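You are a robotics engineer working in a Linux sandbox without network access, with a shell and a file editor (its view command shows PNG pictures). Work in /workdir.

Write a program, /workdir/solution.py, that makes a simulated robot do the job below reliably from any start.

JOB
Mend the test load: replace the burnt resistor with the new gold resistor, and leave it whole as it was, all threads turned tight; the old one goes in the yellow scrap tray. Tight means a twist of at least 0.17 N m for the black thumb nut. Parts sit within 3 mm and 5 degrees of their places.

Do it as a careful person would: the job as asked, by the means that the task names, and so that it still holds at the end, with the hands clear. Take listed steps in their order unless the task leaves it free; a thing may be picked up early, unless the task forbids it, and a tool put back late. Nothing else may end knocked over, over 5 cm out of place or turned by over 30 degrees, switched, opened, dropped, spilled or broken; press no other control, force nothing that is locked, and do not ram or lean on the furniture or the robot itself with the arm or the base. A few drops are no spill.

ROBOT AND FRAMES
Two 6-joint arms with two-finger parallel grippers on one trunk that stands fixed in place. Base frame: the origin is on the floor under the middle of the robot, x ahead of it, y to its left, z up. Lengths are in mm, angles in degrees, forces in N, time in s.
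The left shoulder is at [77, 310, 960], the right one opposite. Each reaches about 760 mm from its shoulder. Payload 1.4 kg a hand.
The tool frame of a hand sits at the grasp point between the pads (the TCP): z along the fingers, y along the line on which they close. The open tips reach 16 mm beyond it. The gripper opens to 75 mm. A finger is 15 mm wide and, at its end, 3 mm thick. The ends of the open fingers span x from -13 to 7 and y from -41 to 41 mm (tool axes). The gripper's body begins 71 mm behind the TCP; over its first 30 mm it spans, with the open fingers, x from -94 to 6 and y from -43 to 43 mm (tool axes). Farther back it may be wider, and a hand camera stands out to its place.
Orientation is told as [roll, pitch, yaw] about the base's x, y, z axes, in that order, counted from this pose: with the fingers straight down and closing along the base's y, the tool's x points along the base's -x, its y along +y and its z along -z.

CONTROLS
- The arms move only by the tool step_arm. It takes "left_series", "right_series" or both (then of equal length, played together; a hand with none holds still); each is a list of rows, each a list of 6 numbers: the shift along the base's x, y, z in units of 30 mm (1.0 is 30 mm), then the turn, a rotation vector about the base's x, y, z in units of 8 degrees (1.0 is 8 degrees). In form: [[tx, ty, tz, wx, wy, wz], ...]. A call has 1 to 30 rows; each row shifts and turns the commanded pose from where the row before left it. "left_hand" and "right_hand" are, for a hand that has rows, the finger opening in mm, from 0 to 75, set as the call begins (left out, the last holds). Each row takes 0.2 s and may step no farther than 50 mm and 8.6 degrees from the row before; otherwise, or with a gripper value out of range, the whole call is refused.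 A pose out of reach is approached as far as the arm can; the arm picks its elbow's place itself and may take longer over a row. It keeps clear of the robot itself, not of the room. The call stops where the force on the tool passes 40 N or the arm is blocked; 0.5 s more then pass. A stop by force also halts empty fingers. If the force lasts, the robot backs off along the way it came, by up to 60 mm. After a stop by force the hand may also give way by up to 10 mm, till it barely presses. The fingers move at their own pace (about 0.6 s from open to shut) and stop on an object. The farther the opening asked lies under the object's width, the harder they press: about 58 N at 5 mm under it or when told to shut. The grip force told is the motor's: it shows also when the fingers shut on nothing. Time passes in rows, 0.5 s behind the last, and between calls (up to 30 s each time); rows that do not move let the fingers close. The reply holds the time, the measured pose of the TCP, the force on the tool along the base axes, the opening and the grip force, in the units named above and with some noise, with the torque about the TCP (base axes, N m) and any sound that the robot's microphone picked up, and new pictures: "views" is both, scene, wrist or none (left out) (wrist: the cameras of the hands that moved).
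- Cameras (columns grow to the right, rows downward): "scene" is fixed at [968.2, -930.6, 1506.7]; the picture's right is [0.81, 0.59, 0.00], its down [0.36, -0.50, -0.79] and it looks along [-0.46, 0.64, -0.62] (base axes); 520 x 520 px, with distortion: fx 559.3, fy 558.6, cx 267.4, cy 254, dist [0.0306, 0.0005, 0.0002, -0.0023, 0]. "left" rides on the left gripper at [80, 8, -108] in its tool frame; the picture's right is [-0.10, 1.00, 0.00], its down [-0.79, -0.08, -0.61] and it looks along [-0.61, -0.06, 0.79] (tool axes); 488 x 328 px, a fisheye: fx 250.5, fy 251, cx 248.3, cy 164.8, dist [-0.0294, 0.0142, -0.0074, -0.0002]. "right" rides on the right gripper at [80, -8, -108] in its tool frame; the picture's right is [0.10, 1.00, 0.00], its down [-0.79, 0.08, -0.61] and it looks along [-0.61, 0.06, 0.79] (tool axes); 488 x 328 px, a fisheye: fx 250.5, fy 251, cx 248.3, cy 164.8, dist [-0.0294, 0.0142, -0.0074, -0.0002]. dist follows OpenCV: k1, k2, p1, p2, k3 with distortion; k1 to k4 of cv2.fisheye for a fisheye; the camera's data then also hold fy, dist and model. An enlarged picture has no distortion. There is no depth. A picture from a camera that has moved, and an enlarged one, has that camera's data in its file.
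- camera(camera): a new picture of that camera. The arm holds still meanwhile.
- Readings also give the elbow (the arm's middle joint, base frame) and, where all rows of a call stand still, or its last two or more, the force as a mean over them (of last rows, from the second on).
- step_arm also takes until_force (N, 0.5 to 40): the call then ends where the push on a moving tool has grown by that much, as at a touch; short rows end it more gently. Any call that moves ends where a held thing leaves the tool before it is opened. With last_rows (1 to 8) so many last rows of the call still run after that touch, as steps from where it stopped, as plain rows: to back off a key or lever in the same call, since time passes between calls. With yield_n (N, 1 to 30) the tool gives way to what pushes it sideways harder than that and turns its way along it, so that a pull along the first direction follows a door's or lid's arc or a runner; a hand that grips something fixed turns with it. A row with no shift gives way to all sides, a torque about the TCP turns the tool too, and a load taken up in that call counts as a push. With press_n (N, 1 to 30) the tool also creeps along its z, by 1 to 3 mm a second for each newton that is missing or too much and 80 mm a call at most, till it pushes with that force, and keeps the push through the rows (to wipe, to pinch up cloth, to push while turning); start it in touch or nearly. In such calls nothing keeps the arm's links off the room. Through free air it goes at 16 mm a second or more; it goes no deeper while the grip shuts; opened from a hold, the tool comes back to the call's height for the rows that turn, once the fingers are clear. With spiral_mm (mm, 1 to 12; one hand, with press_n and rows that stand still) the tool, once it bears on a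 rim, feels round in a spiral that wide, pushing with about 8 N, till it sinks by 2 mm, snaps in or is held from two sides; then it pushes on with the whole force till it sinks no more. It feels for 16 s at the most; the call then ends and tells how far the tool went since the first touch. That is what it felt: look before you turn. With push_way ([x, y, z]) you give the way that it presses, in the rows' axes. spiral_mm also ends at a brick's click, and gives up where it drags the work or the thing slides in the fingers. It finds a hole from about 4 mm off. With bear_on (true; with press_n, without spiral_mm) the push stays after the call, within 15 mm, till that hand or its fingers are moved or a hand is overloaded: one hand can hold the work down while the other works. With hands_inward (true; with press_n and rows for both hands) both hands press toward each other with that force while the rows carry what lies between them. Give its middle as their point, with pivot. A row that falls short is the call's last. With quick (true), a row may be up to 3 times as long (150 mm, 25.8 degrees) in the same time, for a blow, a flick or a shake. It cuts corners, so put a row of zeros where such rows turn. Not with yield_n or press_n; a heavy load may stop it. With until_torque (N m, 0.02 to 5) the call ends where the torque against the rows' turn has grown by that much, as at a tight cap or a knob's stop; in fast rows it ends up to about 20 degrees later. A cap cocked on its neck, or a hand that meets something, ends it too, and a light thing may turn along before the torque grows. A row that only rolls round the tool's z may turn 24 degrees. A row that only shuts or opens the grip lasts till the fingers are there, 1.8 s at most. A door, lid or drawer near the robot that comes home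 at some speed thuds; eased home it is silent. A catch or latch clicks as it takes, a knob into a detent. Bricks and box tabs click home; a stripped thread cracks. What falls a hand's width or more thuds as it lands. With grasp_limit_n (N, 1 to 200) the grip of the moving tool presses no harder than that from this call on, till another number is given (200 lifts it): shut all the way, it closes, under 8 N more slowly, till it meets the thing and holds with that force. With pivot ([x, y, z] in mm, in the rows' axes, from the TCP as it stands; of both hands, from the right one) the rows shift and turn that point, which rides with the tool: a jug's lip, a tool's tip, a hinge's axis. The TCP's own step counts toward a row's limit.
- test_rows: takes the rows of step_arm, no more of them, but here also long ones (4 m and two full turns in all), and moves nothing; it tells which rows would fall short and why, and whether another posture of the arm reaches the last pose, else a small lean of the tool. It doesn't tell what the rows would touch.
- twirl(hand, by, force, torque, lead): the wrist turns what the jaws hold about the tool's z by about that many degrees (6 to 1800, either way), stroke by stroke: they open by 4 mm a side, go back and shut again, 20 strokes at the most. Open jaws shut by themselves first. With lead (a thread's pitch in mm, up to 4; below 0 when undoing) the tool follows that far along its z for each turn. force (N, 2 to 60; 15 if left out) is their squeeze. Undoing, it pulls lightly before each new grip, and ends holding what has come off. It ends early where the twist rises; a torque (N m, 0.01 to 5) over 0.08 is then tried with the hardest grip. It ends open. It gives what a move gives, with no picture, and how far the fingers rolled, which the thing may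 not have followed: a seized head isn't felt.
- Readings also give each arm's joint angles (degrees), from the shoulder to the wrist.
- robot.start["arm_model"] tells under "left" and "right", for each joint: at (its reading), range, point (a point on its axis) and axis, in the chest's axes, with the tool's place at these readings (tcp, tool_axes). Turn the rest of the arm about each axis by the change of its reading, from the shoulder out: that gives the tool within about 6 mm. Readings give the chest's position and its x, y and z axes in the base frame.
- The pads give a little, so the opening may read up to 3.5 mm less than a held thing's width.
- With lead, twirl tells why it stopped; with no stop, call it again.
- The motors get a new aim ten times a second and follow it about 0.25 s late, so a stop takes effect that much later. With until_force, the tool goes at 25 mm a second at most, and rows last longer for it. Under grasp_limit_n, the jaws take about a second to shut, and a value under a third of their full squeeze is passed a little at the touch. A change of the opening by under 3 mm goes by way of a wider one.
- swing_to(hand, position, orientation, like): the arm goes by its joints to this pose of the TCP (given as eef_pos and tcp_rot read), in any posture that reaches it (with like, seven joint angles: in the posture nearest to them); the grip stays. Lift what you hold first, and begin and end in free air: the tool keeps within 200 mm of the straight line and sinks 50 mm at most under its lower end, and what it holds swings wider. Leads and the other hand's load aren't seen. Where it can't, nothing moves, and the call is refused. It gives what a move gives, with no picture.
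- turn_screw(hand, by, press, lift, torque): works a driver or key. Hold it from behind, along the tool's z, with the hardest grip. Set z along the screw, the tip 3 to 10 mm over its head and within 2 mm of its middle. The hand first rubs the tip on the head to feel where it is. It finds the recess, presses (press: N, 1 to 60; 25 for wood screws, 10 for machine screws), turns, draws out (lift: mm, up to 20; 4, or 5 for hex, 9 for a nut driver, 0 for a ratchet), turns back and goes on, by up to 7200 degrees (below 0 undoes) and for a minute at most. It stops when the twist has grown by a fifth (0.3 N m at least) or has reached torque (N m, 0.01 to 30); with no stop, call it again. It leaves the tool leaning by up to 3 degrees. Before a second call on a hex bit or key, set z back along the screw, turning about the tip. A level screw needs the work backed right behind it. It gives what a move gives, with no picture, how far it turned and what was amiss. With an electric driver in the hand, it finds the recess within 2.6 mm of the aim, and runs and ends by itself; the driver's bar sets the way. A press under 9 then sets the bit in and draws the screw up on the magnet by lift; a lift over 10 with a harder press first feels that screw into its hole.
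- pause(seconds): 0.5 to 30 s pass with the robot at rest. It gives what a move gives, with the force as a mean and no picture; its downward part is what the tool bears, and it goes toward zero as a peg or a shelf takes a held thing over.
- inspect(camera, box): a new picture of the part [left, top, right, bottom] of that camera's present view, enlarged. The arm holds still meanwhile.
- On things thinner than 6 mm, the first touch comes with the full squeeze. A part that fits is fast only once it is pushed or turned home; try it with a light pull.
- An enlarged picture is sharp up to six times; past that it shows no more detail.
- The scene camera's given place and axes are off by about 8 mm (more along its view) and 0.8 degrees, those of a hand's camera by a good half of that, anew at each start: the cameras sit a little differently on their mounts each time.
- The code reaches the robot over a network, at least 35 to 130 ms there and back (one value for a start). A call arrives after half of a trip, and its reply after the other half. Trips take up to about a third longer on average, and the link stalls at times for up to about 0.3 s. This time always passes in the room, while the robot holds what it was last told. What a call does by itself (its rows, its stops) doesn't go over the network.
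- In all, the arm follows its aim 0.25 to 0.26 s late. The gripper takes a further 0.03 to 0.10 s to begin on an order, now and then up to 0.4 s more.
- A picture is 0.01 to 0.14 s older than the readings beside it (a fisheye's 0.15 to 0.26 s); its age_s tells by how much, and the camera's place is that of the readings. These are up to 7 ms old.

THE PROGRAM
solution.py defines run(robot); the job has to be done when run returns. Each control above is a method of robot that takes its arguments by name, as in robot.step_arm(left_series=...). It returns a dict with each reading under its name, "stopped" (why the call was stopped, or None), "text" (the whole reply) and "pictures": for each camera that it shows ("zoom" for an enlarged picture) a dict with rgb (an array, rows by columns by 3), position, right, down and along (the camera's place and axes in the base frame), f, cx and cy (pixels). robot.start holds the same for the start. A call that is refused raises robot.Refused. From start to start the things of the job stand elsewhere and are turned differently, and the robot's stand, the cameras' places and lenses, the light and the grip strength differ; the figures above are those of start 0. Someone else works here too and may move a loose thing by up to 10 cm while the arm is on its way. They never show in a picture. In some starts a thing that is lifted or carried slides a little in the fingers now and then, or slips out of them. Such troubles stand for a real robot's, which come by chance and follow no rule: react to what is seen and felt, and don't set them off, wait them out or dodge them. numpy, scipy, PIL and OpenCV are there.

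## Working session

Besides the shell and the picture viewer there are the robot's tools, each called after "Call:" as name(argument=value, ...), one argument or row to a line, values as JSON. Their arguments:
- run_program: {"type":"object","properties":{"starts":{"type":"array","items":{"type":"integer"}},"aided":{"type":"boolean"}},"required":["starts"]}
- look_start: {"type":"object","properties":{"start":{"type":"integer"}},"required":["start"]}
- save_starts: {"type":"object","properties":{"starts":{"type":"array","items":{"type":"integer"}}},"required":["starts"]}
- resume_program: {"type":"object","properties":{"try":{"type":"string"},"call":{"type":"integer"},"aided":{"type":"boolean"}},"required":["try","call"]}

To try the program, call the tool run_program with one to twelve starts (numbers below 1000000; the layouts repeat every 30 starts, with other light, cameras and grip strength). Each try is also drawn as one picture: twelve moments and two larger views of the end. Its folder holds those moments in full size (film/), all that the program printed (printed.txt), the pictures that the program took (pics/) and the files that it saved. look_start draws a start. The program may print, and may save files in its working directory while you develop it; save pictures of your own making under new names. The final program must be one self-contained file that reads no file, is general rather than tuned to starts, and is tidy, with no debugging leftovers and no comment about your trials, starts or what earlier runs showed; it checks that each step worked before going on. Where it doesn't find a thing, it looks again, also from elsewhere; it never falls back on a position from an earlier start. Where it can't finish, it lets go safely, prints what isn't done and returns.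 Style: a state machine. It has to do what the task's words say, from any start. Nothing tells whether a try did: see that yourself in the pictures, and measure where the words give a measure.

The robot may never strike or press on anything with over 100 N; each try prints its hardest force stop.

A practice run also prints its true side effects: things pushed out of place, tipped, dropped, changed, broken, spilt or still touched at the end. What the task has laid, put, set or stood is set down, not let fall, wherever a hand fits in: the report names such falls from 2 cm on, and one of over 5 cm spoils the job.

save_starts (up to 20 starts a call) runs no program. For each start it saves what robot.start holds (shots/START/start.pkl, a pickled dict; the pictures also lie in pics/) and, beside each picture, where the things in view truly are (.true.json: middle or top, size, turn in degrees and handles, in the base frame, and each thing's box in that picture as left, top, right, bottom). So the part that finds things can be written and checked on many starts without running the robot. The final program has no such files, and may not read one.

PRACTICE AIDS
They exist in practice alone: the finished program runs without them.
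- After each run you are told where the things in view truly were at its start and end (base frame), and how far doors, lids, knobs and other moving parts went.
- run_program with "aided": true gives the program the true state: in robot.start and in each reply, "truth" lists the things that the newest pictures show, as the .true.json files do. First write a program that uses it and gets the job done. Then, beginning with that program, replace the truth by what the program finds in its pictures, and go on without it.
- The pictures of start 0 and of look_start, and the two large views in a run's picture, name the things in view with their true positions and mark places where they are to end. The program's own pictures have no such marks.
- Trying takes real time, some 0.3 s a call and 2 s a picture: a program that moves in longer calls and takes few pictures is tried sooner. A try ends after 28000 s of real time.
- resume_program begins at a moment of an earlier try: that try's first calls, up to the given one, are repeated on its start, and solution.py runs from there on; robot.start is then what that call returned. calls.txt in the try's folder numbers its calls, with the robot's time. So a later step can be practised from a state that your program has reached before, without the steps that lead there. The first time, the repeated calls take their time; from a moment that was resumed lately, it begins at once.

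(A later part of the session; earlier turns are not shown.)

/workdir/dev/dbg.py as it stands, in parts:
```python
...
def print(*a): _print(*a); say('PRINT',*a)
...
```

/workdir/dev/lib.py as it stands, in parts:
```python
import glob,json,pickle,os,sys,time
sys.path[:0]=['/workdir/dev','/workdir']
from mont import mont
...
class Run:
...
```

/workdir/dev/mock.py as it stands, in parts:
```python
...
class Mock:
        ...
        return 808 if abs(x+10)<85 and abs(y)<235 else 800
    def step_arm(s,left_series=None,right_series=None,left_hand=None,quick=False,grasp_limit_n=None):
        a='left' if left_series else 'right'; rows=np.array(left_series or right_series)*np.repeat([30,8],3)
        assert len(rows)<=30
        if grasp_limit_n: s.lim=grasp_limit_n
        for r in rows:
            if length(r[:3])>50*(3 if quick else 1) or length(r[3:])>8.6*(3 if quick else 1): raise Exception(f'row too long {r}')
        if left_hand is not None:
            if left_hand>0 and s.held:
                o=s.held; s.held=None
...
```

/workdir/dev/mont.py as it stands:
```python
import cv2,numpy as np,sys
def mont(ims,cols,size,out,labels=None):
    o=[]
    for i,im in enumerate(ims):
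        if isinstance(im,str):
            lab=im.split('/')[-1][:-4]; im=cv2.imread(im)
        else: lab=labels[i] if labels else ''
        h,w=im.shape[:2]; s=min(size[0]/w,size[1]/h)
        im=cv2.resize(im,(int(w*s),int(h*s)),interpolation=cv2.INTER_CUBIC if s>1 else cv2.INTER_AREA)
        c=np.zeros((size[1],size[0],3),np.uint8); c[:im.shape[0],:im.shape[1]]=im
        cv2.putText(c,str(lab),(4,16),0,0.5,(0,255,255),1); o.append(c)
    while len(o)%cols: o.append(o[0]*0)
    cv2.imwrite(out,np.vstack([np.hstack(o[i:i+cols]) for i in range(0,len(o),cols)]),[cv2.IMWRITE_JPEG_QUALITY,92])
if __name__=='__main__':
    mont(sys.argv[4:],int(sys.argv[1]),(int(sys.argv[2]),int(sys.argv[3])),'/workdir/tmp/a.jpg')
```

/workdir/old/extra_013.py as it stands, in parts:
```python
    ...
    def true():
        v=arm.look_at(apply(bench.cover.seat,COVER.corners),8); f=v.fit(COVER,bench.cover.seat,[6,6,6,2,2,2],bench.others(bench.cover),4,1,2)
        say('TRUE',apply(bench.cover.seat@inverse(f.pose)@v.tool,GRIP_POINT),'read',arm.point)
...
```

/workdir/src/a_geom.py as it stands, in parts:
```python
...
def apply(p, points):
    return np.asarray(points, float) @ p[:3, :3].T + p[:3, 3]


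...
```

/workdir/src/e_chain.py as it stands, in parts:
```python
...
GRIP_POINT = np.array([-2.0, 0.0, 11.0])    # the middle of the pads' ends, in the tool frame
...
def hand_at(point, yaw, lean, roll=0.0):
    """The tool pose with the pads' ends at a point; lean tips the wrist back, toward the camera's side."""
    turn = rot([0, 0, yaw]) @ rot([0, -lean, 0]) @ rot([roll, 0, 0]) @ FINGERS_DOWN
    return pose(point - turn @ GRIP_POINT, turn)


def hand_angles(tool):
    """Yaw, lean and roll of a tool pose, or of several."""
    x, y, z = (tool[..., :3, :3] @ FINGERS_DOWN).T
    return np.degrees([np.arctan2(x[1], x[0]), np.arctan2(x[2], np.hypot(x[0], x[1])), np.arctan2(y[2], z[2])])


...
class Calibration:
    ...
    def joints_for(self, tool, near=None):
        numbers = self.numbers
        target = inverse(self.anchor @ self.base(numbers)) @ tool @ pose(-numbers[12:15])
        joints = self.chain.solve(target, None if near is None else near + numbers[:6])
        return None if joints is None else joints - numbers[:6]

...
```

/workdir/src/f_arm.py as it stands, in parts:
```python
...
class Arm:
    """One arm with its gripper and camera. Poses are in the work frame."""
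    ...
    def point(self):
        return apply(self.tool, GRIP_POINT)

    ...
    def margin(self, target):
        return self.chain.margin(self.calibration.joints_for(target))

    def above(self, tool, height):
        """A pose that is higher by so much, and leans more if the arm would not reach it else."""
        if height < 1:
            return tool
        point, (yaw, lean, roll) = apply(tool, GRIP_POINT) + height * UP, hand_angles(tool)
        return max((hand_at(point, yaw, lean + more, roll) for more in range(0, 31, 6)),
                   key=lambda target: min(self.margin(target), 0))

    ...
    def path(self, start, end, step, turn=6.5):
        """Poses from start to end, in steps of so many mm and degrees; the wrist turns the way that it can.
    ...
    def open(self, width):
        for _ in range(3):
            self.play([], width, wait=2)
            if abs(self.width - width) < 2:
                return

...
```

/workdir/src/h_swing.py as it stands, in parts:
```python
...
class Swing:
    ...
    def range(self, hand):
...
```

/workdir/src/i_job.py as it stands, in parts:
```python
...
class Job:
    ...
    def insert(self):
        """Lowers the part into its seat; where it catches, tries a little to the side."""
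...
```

```bash
cd /workdir && cat > tmp/t.py <<'EOF'
import pickle,json,glob
for s in range(30):
    d=pickle.load(open(f'shots/{s}/start.pkl','rb'))
    T={}
    for f in glob.glob(f'shots/{s}/pics/*.true.json'):
        j=json.load(open(f))
        for t in (j if isinstance(j,list) else j.get('things',[])): T[t['name']]=t
    L=T.get('test load leaflet',{}); C=T.get('red vented cover',{})
    print(s,d['right_eef_pos'],[round(x) for x in d['right_tcp_rot']],d['left_eef_pos'],C.get('centre'),L.get('centre'),L.get('size'),L.get('yaw'))
EOF
python3 tmp/t.py; python3 - <<'EOF'
import pickle
D=pickle.load(open('/workdir/runs/019_start42/dbg.pkl','rb')) if 0 else None
EOF
cat > tmp/t2.py <<'EOF'
import sys; sys.path.insert(0,'/workdir/dev')
from lib import *
R=Run('019_start42'); k,kw,r=R.D['calls'][0]
print(np.array(kw['right_series'])*np.repeat([30,8],3)); print({a:b for a,b in r.items() if 'right' in a})
EOF
python3 tmp/t2.py
```

```text
0 [249.0, -114.5, 1027.8] [0, 0, 0] [272.4, 445.9, 1026.9] [460.0, 0.0, 864.0] None None None
1 [281.3, -179.1, 1028.2] [0, 0, 0] [307.9, 301.3, 1027.3] [410.0, -50.0, 864.0] None None None
2 [251.3, -105.2, 1028.5] [0, 0, 0] [273.7, 443.2, 1025.4] [410.0, 0.0, 864.0] None None None
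3 [257.2, -94.1, 1028.2] [0, 0, 1] [289.5, 164.0, 1028.7] [410.0, 100.0, 864.0] None None None
4 [307.4, -301.0, 884.3] [0, 0, 0] [279.8, 181.0, 1028.2] [510.0, 150.0, 864.0] [488.0, -409.0, 933.0] [420.0, 193.0, 265.0] -91.0
5 [308.6, -299.5, 884.2] [0, 0, 0] [294.5, 157.6, 1028.3] [510.0, 100.0, 864.0] [493.0, -453.0, 933.0] [420.0, 193.0, 265.0] -92.0
6 [308.0, -299.1, 884.2] [0, 0, 0] [318.2, 233.6, 1028.4] [460.0, 150.0, 864.0] [428.0, -441.0, 933.0] [420.0, 193.0, 265.0] -92.0
7 [253.8, -105.3, 1028.0] [0, 0, 0] [307.6, 299.2, 1026.8] [410.0, 0.0, 864.0] None None None
8 [238.2, -464.7, 1034.9] [-1, 0, 0] [291.9, 266.3, 1028.0] [410.0, 150.0, 864.0] [388.0, -417.0, 933.0] [420.0, 193.0, 265.0] -89.0
9 [281.5, -179.4, 1028.3] [0, 0, 0] [308.4, 300.5, 1028.3] [460.0, 0.0, 864.0] None None None
10 [497.8, -299.7, 874.9] [0, 0, 0] [282.3, 178.0, 1028.2] [360.0, 100.0, 864.0] None None None
11 [248.1, -116.4, 1027.9] [0, 0, 0] [308.3, 298.9, 1026.7] [410.0, 0.0, 864.0] None None None
12 [260.7, -80.3, 1027.7] [0, 0, 0] [292.3, 163.9, 1028.1] [410.0, 100.0, 864.0] None None None
13 [259.8, -87.2, 1028.4] [0, 0, 0] [292.4, 162.5, 1028.5] [460.0, 50.0, 864.0] [440.0, -474.0, 933.0] [420.0, 193.0, 265.0] -94.0
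14 [497.0, -298.7, 886.1] [0, 0, 0] [286.2, 171.5, 1028.1] [360.0, 100.0, 864.0] [344.0, -421.0, 933.0] [420.0, 193.0, 265.0] -90.0
15 [289.2, -169.1, 1028.0] [0, 0, 0] [251.2, 106.4, 1028.4] [410.0, 0.0, 864.0] [388.0, -571.0, 933.0] [420.0, 193.0, 265.0] -89.0
16 [308.8, -301.0, 884.2] [0, 0, 0] [285.9, 174.8, 1028.0] [510.0, 150.0, 864.0] [504.0, -429.0, 933.0] [420.0, 193.0, 265.0] -90.0
17 [303.5, -144.0, 1027.7] [0, -1, 0] [262.8, 88.5, 1027.3] [410.0, 0.0, 864.0] None None None
18 [267.0, -81.6, 1027.4] [2, -2, 0] [282.1, 180.1, 1028.2] [510.0, 100.0, 864.0] None None None
19 [252.1, -107.7, 1027.8] [0, 0, 0] [301.8, 145.4, 1028.1] [460.0, 50.0, 864.0] None None None
20 [308.8, -300.9, 884.1] [0, 0, 0] [278.1, 183.6, 1028.6] [510.0, 100.0, 864.0] [487.0, -433.0, 933.0] [420.0, 193.0, 265.0] -88.0
21 [498.5, -300.1, 874.7] [0, 0, 0] [319.4, 233.2, 1028.4] [360.0, 100.0, 864.0] None None None
22 [238.5, -464.7, 1034.8] [-1, 0, 0] [272.6, 191.9, 1028.3] [410.0, 150.0, 864.0] [387.0, -382.0, 933.0] [420.0, 193.0, 265.0] -89.0
23 [252.5, -106.8, 1028.4] [0, 0, 0] [259.8, 85.0, 1028.1] [410.0, 0.0, 864.0] None None None
24 [291.0, -164.4, 1028.4] [0, 0, 0] [307.5, 299.4, 1027.3] [460.0, 0.0, 864.0] [450.0, -514.0, 933.0] [420.0, 193.0, 265.0] -89.0
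25 [309.2, -300.9, 884.1] [0, 0, 0] [278.7, 182.6, 1028.3] [510.0, 100.0, 864.0] [480.0, -449.0, 933.0] [420.0, 193.0, 265.0] -91.0
26 [390.0, -222.5, 884.2] [0, 0, 0] [284.9, 174.2, 1028.4] [410.0, 100.0, 864.0] [385.0, -483.0, 933.0] [420.0, 193.0, 265.0] -89.0
27 [260.0, -85.7, 1027.8] [0, 0, 0] [292.2, 162.8, 1028.5] [460.0, 100.0, 864.0] [425.0, -420.0, 933.0] [420.0, 193.0, 265.0] -90.0
28 [308.6, -301.1, 884.2] [0, 0, 0] [298.0, 152.7, 1028.2] [460.0, 50.0, 864.0] [429.0, -474.0, 933.0] [420.0, 193.0, 265.0] -91.0
29 [498.4, -299.5, 885.0] [0, 0, 0] [310.1, 243.7, 1028.3] [360.0, 150.0, 864.0] [343.0, -432.0, 933.0] [420.0, 193.0, 265.0] -89.0
[[-24.4  -12.    -0.1   -0.07  -0.33   0.14]
 [-25.5  -10.7   -0.    -0.13  -0.01  -0.04]
 [-25.5  -10.7   -0.1   -0.14  -0.    -0.04]
 [-25.5  -10.5   -0.1   -0.07   0.    -0.04]
 [-25.6  -10.3   -0.    -0.04   0.02  -0.04]
 [-25.5  -10.4   -0.1   -0.04   0.01  -0.04]
 [-25.5  -10.4   -0.1   -0.03   0.02  -0.04]
 [-25.6  -10.3   -0.    -0.04   0.02  -0.04]
 [-25.5  -10.4   -0.1   -0.05   0.02  -0.04]
 [-28.8  -10.4    0.6   -0.04   0.83  -0.04]
 [ -0.     0.    -0.     0.    -0.    -0.  ]]
{'right_eef_pos': [232.7, -300.2, 874.7], 'right_tcp_rot': [-0.3, -0.8, 0.3], 'right_wrist_force': [3.2, -1.2, -0.6], 'right_moment': [-0.03, 0.06, 0.07], 'right_width': 74.9, 'right_grip_force': 0.1, 'right_joint angles': [0.2, -7.7, 0.0, 136.3, 50.6, 90.3, -0.1], 'right_elbow': [44.6, -299.1, 1221.8], "right joints allow a turn about the tool's z of": [130.0, -120.0]}
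```

```bash
cd /workdir && python3 - <<'EOF'
import cv2,numpy as np
a=[cv2.imread('runs/019_start42/film/'+f) for f in('00_0s.png','01_39s.png')]
cv2.imwrite('tmp/a.jpg',np.hstack(a))
EOF
```

```text
(no output)
```

```bash
cd /workdir && sed -n 1,146p src/e_chain.py; cat > tmp/t2.py <<'EOF'
import sys; sys.path.insert(0,'/workdir/dev')
from lib import *
for s in (34,38,41,42,45,46,48,50,51,53,56,57):
    R=Run(f'019_start{s}'); k,kw,r=R.D['calls'][0]
    print(s,r['right_eef_pos'],(np.sum(kw.get('right_series',[[0]*6]),0)*30)[:3].round())
EOF
python3 tmp/t2.py
```

```text
# ------------------------------------------------------------------ the arm's geometry

GRIP_POINT = np.array([-2.0, 0.0, 11.0])    # the middle of the pads' ends, in the tool frame
MOVING_JOINTS = [0, 1, 3, 4, 5, 6]
JOINT_RESERVE = np.array([[8, 8], [8, 8], [38, 25], [12, 12], [20, 20], [9, 9]])    # kept from the limits in plans


def read_pose(reply, side):
    roll, pitch, yaw = reply[side + "_tcp_rot"]
    return pose(reply[side + "_eef_pos"], rot([0, 0, yaw]) @ rot([0, pitch, 0]) @ rot([roll, 0, 0]) @ FINGERS_DOWN)


def hand_at(point, yaw, lean, roll=0.0):
    """The tool pose with the pads' ends at a point; lean tips the wrist back, toward the camera's side."""
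    turn = rot([0, 0, yaw]) @ rot([0, -lean, 0]) @ rot([roll, 0, 0]) @ FINGERS_DOWN
    return pose(point - turn @ GRIP_POINT, turn)


def hand_angles(tool):
    """Yaw, lean and roll of a tool pose, or of several."""
    x, y, z = (tool[..., :3, :3] @ FINGERS_DOWN).T
    return np.degrees([np.arctan2(x[1], x[0]), np.arctan2(x[2], np.hypot(x[0], x[1])), np.arctan2(y[2], z[2])])


def hand_above(tips, yaw, lean):
    """The tool pose over the origin that has the fingers' lowest corner at the height tips."""
    tool = hand_at(np.zeros(3), yaw, lean)
    return raised(tool, tips - apply(tool, [[6, 0, 16], [-6, 0, 16]])[:, 2].min())


class Chain:
    """An arm's joints as the motors read them, in the base frame."""

    def __init__(self, start, side):
        model = {key: np.array(value, float) for key, value in start["arm_model"][side].items()}
        chest = pose(start["chest position"], np.array(start["chest axes"], float).T)
        self.zero, self.limits = model["at"][MOVING_JOINTS], model["range"][MOVING_JOINTS]
        self.points = apply(chest, model["point"][MOVING_JOINTS])
        self.axes = np.array([unit(chest[:3, :3] @ axis) for axis in model["axis"][MOVING_JOINTS]])
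        self.tool = read_pose(start, side)

    def links(self, joints):
        result = [np.eye(4)]
        for point, axis, angle in zip(self.points, self.axes, joints - self.zero):
            result.append(result[-1] @ about(point, axis * angle))
        return result

    def place(self, joints):
        return self.links(joints)[-1] @ self.tool

    def bearing(self, p):
        x, y = p[:2, 3] - self.points[0, :2]
        return np.degrees(np.arctan2(y, x))

    def solve(self, target, joints=None):
        """The joint angles that reach a pose, nearest to the given ones; None if there are none."""
        if joints is None:
            swing = self.bearing(target) - self.bearing(self.tool)
            turns = np.array([swing, 0, 0, 0, 0, heading(target) - heading(self.tool) - swing])
            joints = wrap(self.zero + turns * np.sign(self.axes[:, 2]))
        for _ in range(15):
            links = np.array(self.links(joints))
            tool = links[-1] @ self.tool
            error = difference(tool, target)
            if length(error) < .02:
                return joints
            axes = np.einsum("nij,nj->ni", links[:-1, :3, :3], self.axes)
            points = np.einsum("nij,nj->ni", links[:-1, :3, :3], self.points) + links[:-1, :3, 3]
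            slopes = np.c_[np.radians(np.cross(axes, tool[:3, 3] - points)), axes].T
            step = np.linalg.solve(slopes.T @ slopes + 1e-4 * np.eye(6), slopes.T @ error)
            joints = joints + step / max(1, np.abs(step).max() / 25)
        return None

    def margin(self, joints, reserve=JOINT_RESERVE):
        """By how many degrees the joints stay within their range, less a reserve."""
        if joints is None:
            return -90.0
        return (np.c_[joints - self.limits[:, 0], self.limits[:, 1] - joints] - reserve).min()


class Calibration:
    """Tells where hand and camera truly are, from the joints' readings. It learns from pictures of the case.

    Its numbers are the offsets of the six joints, the shift and turn of the arm's base, the shift
    of the hand on the wrist and the turn of the camera on the hand. The anchor takes up the rest,
    so that the latest sighting is met exactly.
    """

    def __init__(self, start, side):
        self.chain = Chain(start, side)
        self.nominal_mount = inverse(self.chain.tool) @ camera_pose(start["pictures"][side])
        self.origin, self.anchor, self.camera_shift = np.eye(4), np.eye(4), np.zeros(3)
        self.spread = np.repeat([3.0, 25.0, 2.5, 2.5, 0.5], [6, 3, 3, 3, 3])
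        self.numbers = np.zeros(18)
        self.sightings = []

    def base(self, numbers):
        return self.origin @ pose(numbers[6:9]) @ about(self.chain.points[0], numbers[9:12])

    def mount(self, numbers):
        return about(GRIP_POINT, numbers[15:]) @ pose(self.camera_shift) @ self.nominal_mount

    def tool(self, joints):
        numbers = self.numbers
        return self.anchor @ self.base(numbers) @ self.chain.place(joints + numbers[:6]) @ pose(numbers[12:15])

    def joints_for(self, tool, near=None):
        numbers = self.numbers
        target = inverse(self.anchor @ self.base(numbers)) @ tool @ pose(-numbers[12:15])
        joints = self.chain.solve(target, None if near is None else near + numbers[:6])
        return None if joints is None else joints - numbers[:6]

    def place(self, view):
        view.tool = self.tool(view.joints)
        view.camera = view.tool @ self.mount(self.numbers)
        return view

    def learn(self, view, fit, place):
        """Takes in that the thing of this fit truly has the given pose."""
        noise = np.diag(np.repeat([0.7, 0.2], 3) ** 2) + 4 * inverse(fit.information + 1e-4 * np.eye(6))
        seen = inverse(view.camera) @ fit.pose
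        known = [np.abs(sighting[0] - view.joints).max() < 6 for sighting in self.sightings]
        if sum(known) < 2:
            self.sightings.append((view.joints, seen, place, inverse(np.linalg.cholesky(noise))))
            self.update()
        self.anchor = np.eye(4)
        self.anchor = place @ inverse(self.tool(view.joints) @ self.mount(self.numbers) @ seen)
        self.place(view)

    def errors(self, numbers):
        base, hand = self.base(numbers), pose(numbers[12:15]) @ self.mount(numbers)
        return np.concatenate([weight @ difference(place, base @ self.chain.place(joints + numbers[:6]) @ hand @ seen)
                               for joints, seen, place, weight in self.sightings])

    def update(self):
        """Fits the numbers to all sightings; those that disagree with the rest count less."""
        errors = self.errors(self.numbers)
        slopes = np.stack([self.errors(self.numbers + step) - errors for step in .05 * np.eye(18)], 1) / .05
        step, weights = np.zeros(18), np.ones(len(errors))
        for _ in range(5):
            step = -np.linalg.solve(slopes.T @ (slopes * weights[:, None]) + np.diag(self.spread ** -2),
                                    slopes.T @ (weights * errors) + self.numbers / self.spread ** 2)
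            weights = 1 / np.sqrt(1 + ((errors + slopes @ step) / 2) ** 2)
        self.numbers = self.numbers + step


34 [306.3, -300.9, 884.2] [0 0 0]
38 [238.1, -464.7, 1035.0] [0 0 0]
41 [229.0, -302.1, 1026.7] [ -23. -193.   -0.]
42 [232.7, -300.2, 874.7] [-257. -106.    0.]
45 [228.7, -302.8, 1026.7] [ -53. -116.   -0.]
46 [309.2, -300.7, 884.1] [0 0 0]
48 [231.1, -303.1, 1024.9] [ -45. -235.   -0.]
50 [309.1, -301.0, 884.0] [0 0 0]
51 [498.4, -299.1, 885.5] [0 0 0]
53 [227.1, -298.3, 1027.1] [ -62. -130.   -0.]
56 [228.1, -301.6, 1026.2] [ -33. -214.   -0.]
57 [227.3, -300.1, 1026.9] [ -32. -213.   -0.]
```

Call:
save_starts(
  starts=[62,63,64,65,66,68,70,72,73,74,76,78,79,80,81,82,86,87,88,89],
)

```text
shots/62: start.pkl, pics/000_scene.true.json, pics/000_right.true.json, pics/000_left.true.json
shots/63: start.pkl, pics/000_scene.true.json, pics/000_right.true.json, pics/000_left.true.json
shots/64: start.pkl, pics/000_scene.true.json, pics/000_right.true.json, pics/000_left.true.json
shots/65: start.pkl, pics/000_scene.true.json, pics/000_right.true.json, pics/000_left.true.json
shots/66: start.pkl, pics/000_scene.true.json, pics/000_right.true.json, pics/000_left.true.json
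shots/68: start.pkl, pics/000_scene.true.json, pics/000_right.true.json, pics/000_left.true.json
shots/70: start.pkl, pics/000_scene.true.json, pics/000_right.true.json, pics/000_left.true.json
shots/72: start.pkl, pics/000_scene.true.json, pics/000_right.true.json, pics/000_left.true.json
shots/73: start.pkl, pics/000_scene.true.json, pics/000_right.true.json, pics/000_left.true.json
shots/74: start.pkl, pics/000_scene.true.json, pics/000_right.true.json, pics/000_left.true.json
shots/76: start.pkl, pics/000_scene.true.json, pics/000_right.true.json, pics/000_left.true.json
shots/78: start.pkl, pics/000_scene.true.json, pics/000_right.true.json, pics/000_left.true.json
shots/79: start.pkl, pics/000_scene.true.json, pics/000_right.true.json, pics/000_left.true.json
shots/80: start.pkl, pics/000_scene.true.json, pics/000_right.true.json, pics/000_left.true.json
shots/81: start.pkl, pics/000_scene.true.json, pics/000_right.true.json, pics/000_left.true.json
shots/82: start.pkl, pics/000_scene.true.json, pics/000_right.true.json, pics/000_left.true.json
shots/86: start.pkl, pics/000_scene.true.json, pics/000_right.true.json, pics/000_left.true.json
shots/87: start.pkl, pics/000_scene.true.json, pics/000_right.true.json, pics/000_left.true.json
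shots/88: start.pkl, pics/000_scene.true.json, pics/000_right.true.json, pics/000_left.true.json
shots/89: start.pkl, pics/000_scene.true.json, pics/000_right.true.json, pics/000_left.true.json
```

Call:
save_starts(
  starts=[90,91,92,93,94,96,98,100,102,103,104,108,109,111,112,114,116,117,118,119],
)

```text
shots/90: start.pkl, pics/000_scene.true.json, pics/000_right.true.json, pics/000_left.true.json
shots/91: start.pkl, pics/000_scene.true.json, pics/000_right.true.json, pics/000_left.true.json
shots/92: start.pkl, pics/000_scene.true.json, pics/000_right.true.json, pics/000_left.true.json
shots/93: start.pkl, pics/000_scene.true.json, pics/000_right.true.json, pics/000_left.true.json
shots/94: start.pkl, pics/000_scene.true.json, pics/000_right.true.json, pics/000_left.true.json
shots/96: start.pkl, pics/000_scene.true.json, pics/000_right.true.json, pics/000_left.true.json
shots/98: start.pkl, pics/000_scene.true.json, pics/000_right.true.json, pics/000_left.true.json
shots/100: start.pkl, pics/000_scene.true.json, pics/000_right.true.json, pics/000_left.true.json
shots/102: start.pkl, pics/000_scene.true.json, pics/000_right.true.json, pics/000_left.true.json
shots/103: start.pkl, pics/000_scene.true.json, pics/000_right.true.json, pics/000_left.true.json
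shots/104: start.pkl, pics/000_scene.true.json, pics/000_right.true.json, pics/000_left.true.json
shots/108: start.pkl, pics/000_scene.true.json, pics/000_right.true.json, pics/000_left.true.json
shots/109: start.pkl, pics/000_scene.true.json, pics/000_right.true.json, pics/000_left.true.json
shots/111: start.pkl, pics/000_scene.true.json, pics/000_right.true.json, pics/000_left.true.json
shots/112: start.pkl, pics/000_scene.true.json, pics/000_right.true.json, pics/000_left.true.json
shots/114: start.pkl, pics/000_scene.true.json, pics/000_right.true.json, pics/000_left.true.json
shots/116: start.pkl, pics/000_scene.true.json, pics/000_right.true.json, pics/000_left.true.json
shots/117: start.pkl, pics/000_scene.true.json, pics/000_right.true.json, pics/000_left.true.json
shots/118: start.pkl, pics/000_scene.true.json, pics/000_right.true.json, pics/000_left.true.json
shots/119: start.pkl, pics/000_scene.true.json, pics/000_right.true.json, pics/000_left.true.json
```

```bash
cd /workdir; cat > tmp/t.py <<'EOF'
import pickle,json,glob,os
for s in sorted(map(int,os.listdir('shots'))):
    if s<30: continue
    d=pickle.load(open(f'shots/{s}/start.pkl','rb'))
    T={}
    for f in glob.glob(f'shots/{s}/pics/*.true.json'):
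        j=json.load(open(f))
        for t in (j if isinstance(j,list) else j.get('things',[])): T[t['name']]=t
    L=T.get('test load leaflet',{}); C=T.get('red vented cover',{})
    R=lambda v: v and [round(x) for x in v]
    sp=[R(t['centre']) for t in T.values() if t['name']=='gold resistor']
    print(s,s%30,R(d['right_eef_pos']),R(d['right_tcp_rot']),R(d['left_eef_pos']),R(d['left_tcp_rot']),R(C.get('centre')),R(L.get('centre')))
EOF
python3 tmp/t.py
```

```text
62 2 [296, -156, 1028] [0, 0, 0] [274, 443, 1026] [0, 0, 0] [410, 0, 864] None
63 3 [484, -197, 876] [0, 0, 0] [281, 179, 1028] [0, 0, 0] [410, 100, 864] [397, -454, 933]
64 4 [308, -299, 884] [0, 0, 0] [313, 240, 1028] [0, 0, 0] [510, 150, 864] [488, -409, 933]
65 5 [308, -301, 884] [0, 0, 0] [274, 190, 1028] [0, 0, 0] [510, 100, 864] [493, -453, 933]
66 6 [308, -299, 884] [0, 0, 0] [314, 241, 1028] [0, 0, 0] [460, 150, 864] [428, -441, 933]
68 8 [238, -465, 1035] [-1, 0, 0] [321, 232, 1028] [0, 0, 0] [410, 150, 864] [388, -417, 933]
70 10 [498, -300, 885] [0, 0, 0] [272, 192, 1028] [0, 0, 0] [360, 100, 864] None
72 12 [260, -81, 1028] [0, 0, 0] [285, 176, 1028] [0, 0, 0] [410, 100, 864] None
73 13 [255, -100, 1028] [0, 0, 0] [292, 162, 1028] [0, 0, 0] [460, 50, 864] [440, -474, 933]
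74 14 [496, -301, 886] [0, 0, 0] [280, 183, 1028] [0, 0, 0] [360, 100, 864] [344, -421, 933]
76 16 [309, -301, 884] [0, 0, 0] [282, 180, 1028] [0, 0, 0] [510, 150, 864] [504, -429, 933]
78 18 [309, -301, 884] [0, 0, 0] [236, 482, 1025] [0, 0, 0] [510, 100, 864] [500, -483, 933]
79 19 [250, -109, 1028] [0, 0, 0] [255, 97, 1028] [0, 0, 0] [460, 50, 864] None
80 20 [309, -301, 884] [0, 0, 0] [272, 192, 1028] [0, 0, 0] [510, 100, 864] [487, -433, 933]
81 21 [264, -76, 1027] [0, -1, 0] [286, 170, 1028] [0, 0, 0] [360, 100, 864] None
82 22 [239, -464, 1035] [0, 0, 0] [280, 182, 1029] [0, 0, 0] [410, 150, 864] [387, -382, 933]
86 26 [389, -220, 885] [0, 0, 0] [296, 154, 1028] [0, 0, 0] [410, 100, 864] [385, -483, 933]
87 27 [260, -85, 1028] [0, 0, 0] [282, 178, 1029] [0, 0, 0] [460, 100, 864] [425, -420, 933]
88 28 [254, -104, 1028] [0, 0, 0] [252, 104, 1029] [0, 0, 0] [460, 50, 864] [429, -474, 933]
89 29 [498, -300, 885] [0, 0, 0] [293, 265, 1028] [0, 0, 0] [360, 150, 864] [343, -432, 933]
90 0 [281, -181, 1028] [0, 0, 0] [256, 98, 1028] [0, 0, 0] [460, 0, 864] None
91 1 [331, -273, 1028] [0, 0, 0] [308, 301, 1028] [0, 0, 0] [410, -50, 864] None
92 2 [279, -185, 1028] [0, 0, 0] [274, 443, 1025] [0, 0, 0] [410, 0, 864] None
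93 3 [484, -196, 876] [0, 0, 0] [317, 234, 1028] [0, 0, 0] [410, 100, 864] [397, -454, 933]
94 4 [307, -301, 884] [0, 0, 0] [312, 242, 1028] [0, 0, 0] [510, 150, 864] [488, -409, 933]
96 6 [308, -299, 884] [0, 0, 0] [304, 254, 1028] [0, 0, 0] [460, 150, 864] [428, -441, 933]
98 8 [238, -465, 1035] [-1, 0, 0] [307, 248, 1028] [0, 0, 0] [410, 150, 864] [388, -417, 933]
100 10 [498, -300, 885] [0, 0, 0] [294, 158, 1028] [0, 0, 0] [360, 100, 864] None
102 12 [259, -90, 1028] [0, 0, 0] [287, 170, 1028] [0, 0, 0] [410, 100, 864] [397, -489, 933]
103 13 [252, -106, 1028] [0, 0, 0] [254, 465, 1029] [0, 0, 0] [460, 50, 864] [440, -474, 933]
104 14 [496, -301, 886] [0, 0, 0] [319, 234, 1028] [0, 0, 0] [360, 100, 864] [344, -421, 933]
108 18 [309, -301, 884] [0, 0, 0] [287, 173, 1028] [0, 0, 0] [510, 100, 864] [500, -483, 933]
109 19 [259, -89, 1028] [0, 0, 0] [255, 96, 1028] [0, 0, 0] [460, 50, 864] None
111 21 [261, -83, 1028] [0, 0, 0] [291, 166, 1028] [0, 0, 0] [360, 100, 864] None
112 22 [239, -463, 1034] [0, 0, 0] [274, 189, 1028] [0, 0, 0] [410, 150, 864] [387, -382, 933]
114 24 [289, -166, 1028] [0, 0, 0] [308, 301, 1027] [0, 0, 0] [460, 0, 864] [450, -514, 933]
116 26 [260, -84, 1028] [0, 0, 0] [297, 155, 1028] [0, 0, 0] [410, 100, 864] None
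117 27 [301, -243, 884] [0, 0, 0] [275, 189, 1028] [0, 0, 0] [460, 100, 864] [425, -420, 933]
118 28 [258, -89, 1029] [0, 0, 0] [292, 165, 1028] [0, 0, 0] [460, 50, 864] [429, -474, 933]
119 29 [498, -299, 875] [0, 0, 0] [272, 193, 1028] [0, 0, 0] [360, 150, 864] [343, -432, 933]
```

```bash
cd /workdir && python3 - <<'EOF'
import cv2,numpy as np
a=[cv2.resize(cv2.imread(f'shots/{s}/pics/000_scene.png'),(520,520)) for s in(63,117,86,74,66,89)]
cv2.imwrite('tmp/a.jpg',np.vstack([np.hstack(a[:3]),np.hstack(a[3:])]))
EOF
```

```text
(no output)
```

View /workdir/tmp/a.jpg

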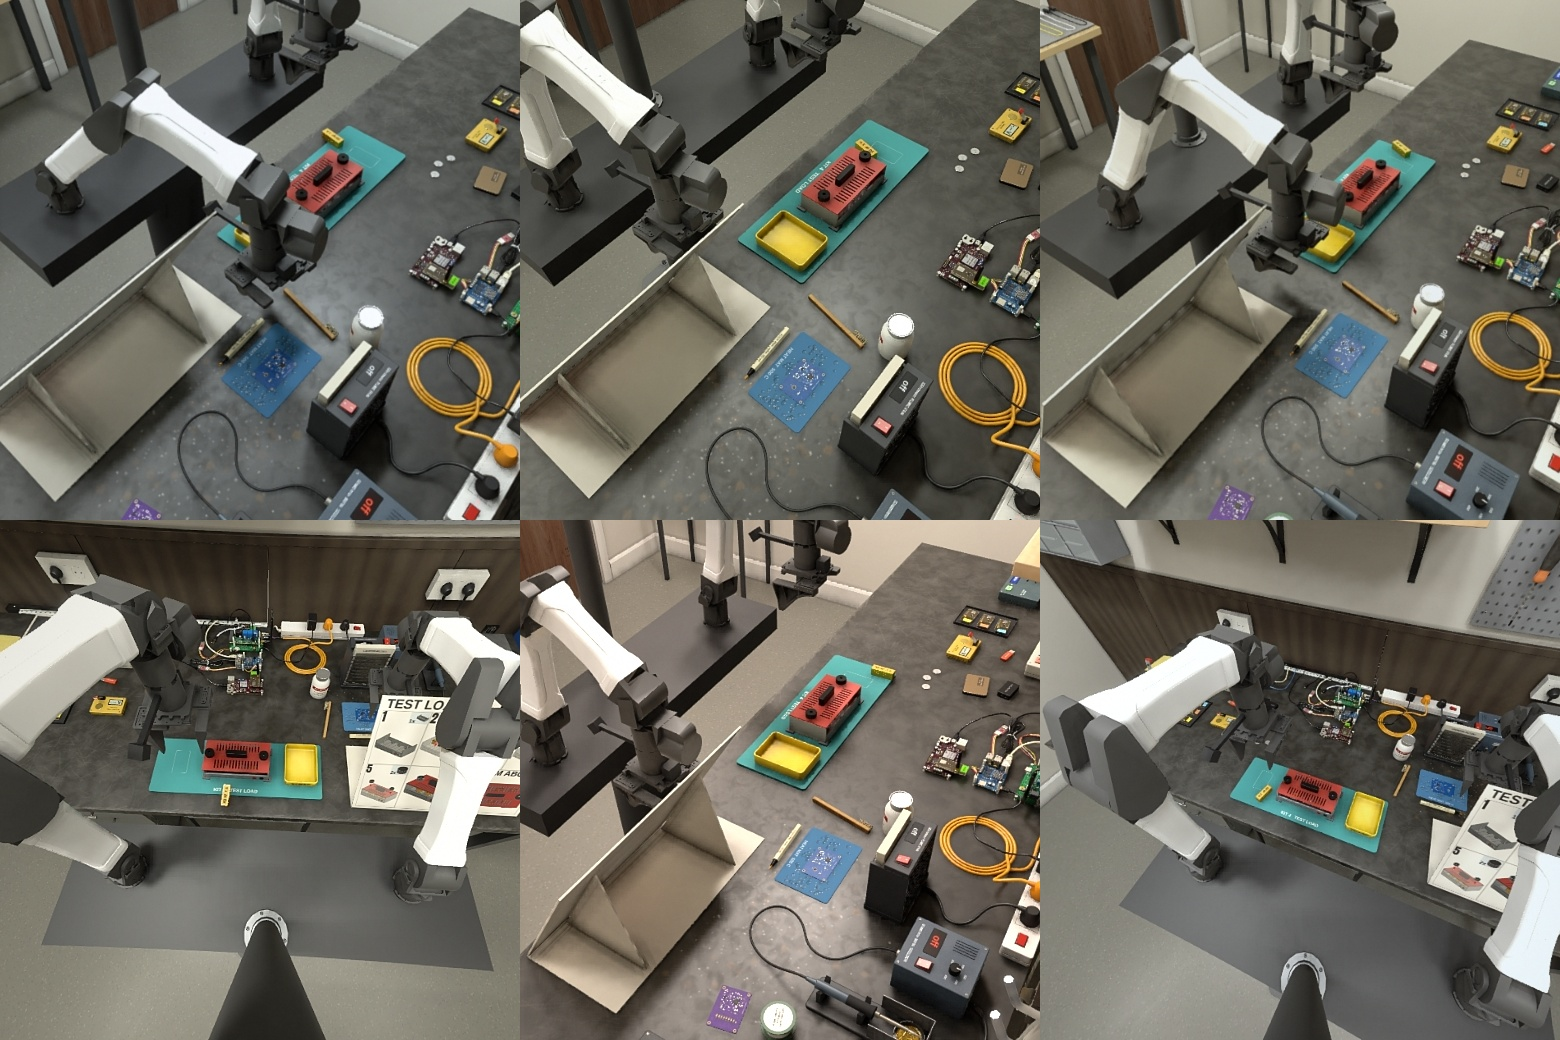

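```bash
cd /workdir && cat > tmp/t2.py <<'EOF'
import sys; sys.path.insert(0,'/workdir/dev')
from lib import *
class Rb:
    pass
for s in (0,63,117,86,91,81,17,18):
    r=Rb(); r.start=pickle.load(open(f'shots/{s}/start.pkl','rb')); a=Arm(r,'right')
    up=a.above(a.tool,1100-a.point[2]); end=a.above(hand_at(np.array([240,-310,1000.]),0,0),100)
    P=a.path(a.tool,up,30)+a.path(up,end,30)
    print(s,a.point.round(),hand_angles(up).round(),a.margin(up).round(),hand_angles(end).round(),a.margin(end).round(),np.round([a.margin(t) for t in P]), [round(apply(t,GRIP_POINT)[0]) for t in P])
print(a.chain.limits, a.joints, a.calibration.joints_for(end))
EOF
python3 tmp/t2.py
```

```text
0 [ 251. -114. 1017.] [ 0. 30.  0.] -10.0 [ 0. 30.  0.] -7.0 [-10. -10. -10. -10. -10.  -9.  -9.  -8.  -7.  -7.  -7.  -7.] [251, 251, 251, 251, 251, 249, 248, 246, 245, 243, 242, 240]
63 [ 486. -197.  865.] [ 0. 30.  0.] -7.0 [ 0. 30.  0.] -7.0 [ 2.  2.  2.  1. -0. -2. -4. -7. -2.  0.  2.  2.  2.  1. -0. -2. -4. -7.] [486, 486, 486, 486, 486, 486, 486, 486, 461, 437, 412, 388, 363, 338, 314, 289, 265, 240]
117 [ 303. -243.  873.] [ 0. 30.  0.] -1.0 [ 0. 30.  0.] -7.0 [19. 16. 13. 10.  7.  4.  1. -1. -2. -4. -5. -7.] [303, 303, 303, 303, 303, 303, 303, 303, 287, 271, 256, 240]
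86 [ 391. -220.  874.] [ 0. 30.  0.] 2.0 [ 0. 30.  0.] -7.0 [15. 14. 12. 10.  8.  6.  4.  2.  2.  1.  0. -2. -4. -7.] [391, 391, 391, 391, 391, 391, 391, 391, 366, 341, 316, 290, 265, 240]
91 [ 333. -273. 1017.] [ 0. 30.  0.] 1.0 [ 0. 30.  0.] -7.0 [-9. -7. -5. -2.  1. -0. -2. -4. -7.] [333, 333, 333, 333, 333, 310, 286, 263, 240]
81 [ 266.  -76. 1016.] [ 0. 31.  0.] -10.0 [ 0. 30.  0.] -7.0 [-11. -11. -10. -10. -10.  -9.  -8.  -8.  -7.  -7.  -7.  -6.  -7.] [266, 266, 266, 266, 266, 263, 259, 256, 253, 250, 246, 243, 240]
17 [ 306. -144. 1017.] [ 0. 31.  0.] -4.0 [ 0. 30.  0.] -7.0 [-10.  -8.  -7.  -5.  -4.  -3.  -4.  -4.  -5.  -6.  -7.] [306, 306, 306, 306, 306, 295, 284, 273, 262, 251, 240]
18 [ 269.  -81. 1016.] [ 0. 32.  2.] -6.0 [ 0. 30.  0.] -7.0 [-8. -7. -7. -6. -6. -5. -5. -5. -5. -6. -6. -6. -7.] [269, 269, 269, 269, 269, 266, 262, 258, 255, 251, 247, 244, 240]
[[-148.  173.]
 [ -88.  118.]
 [   2.  175.]
 [ -88.   88.]
 [   2.  178.]
 [-118.  118.]] [40.9  11.4  80.89 84.47 89.74 40.69] [ -4.47 -29.87  97.22  82.73  87.74  -3.85]
```

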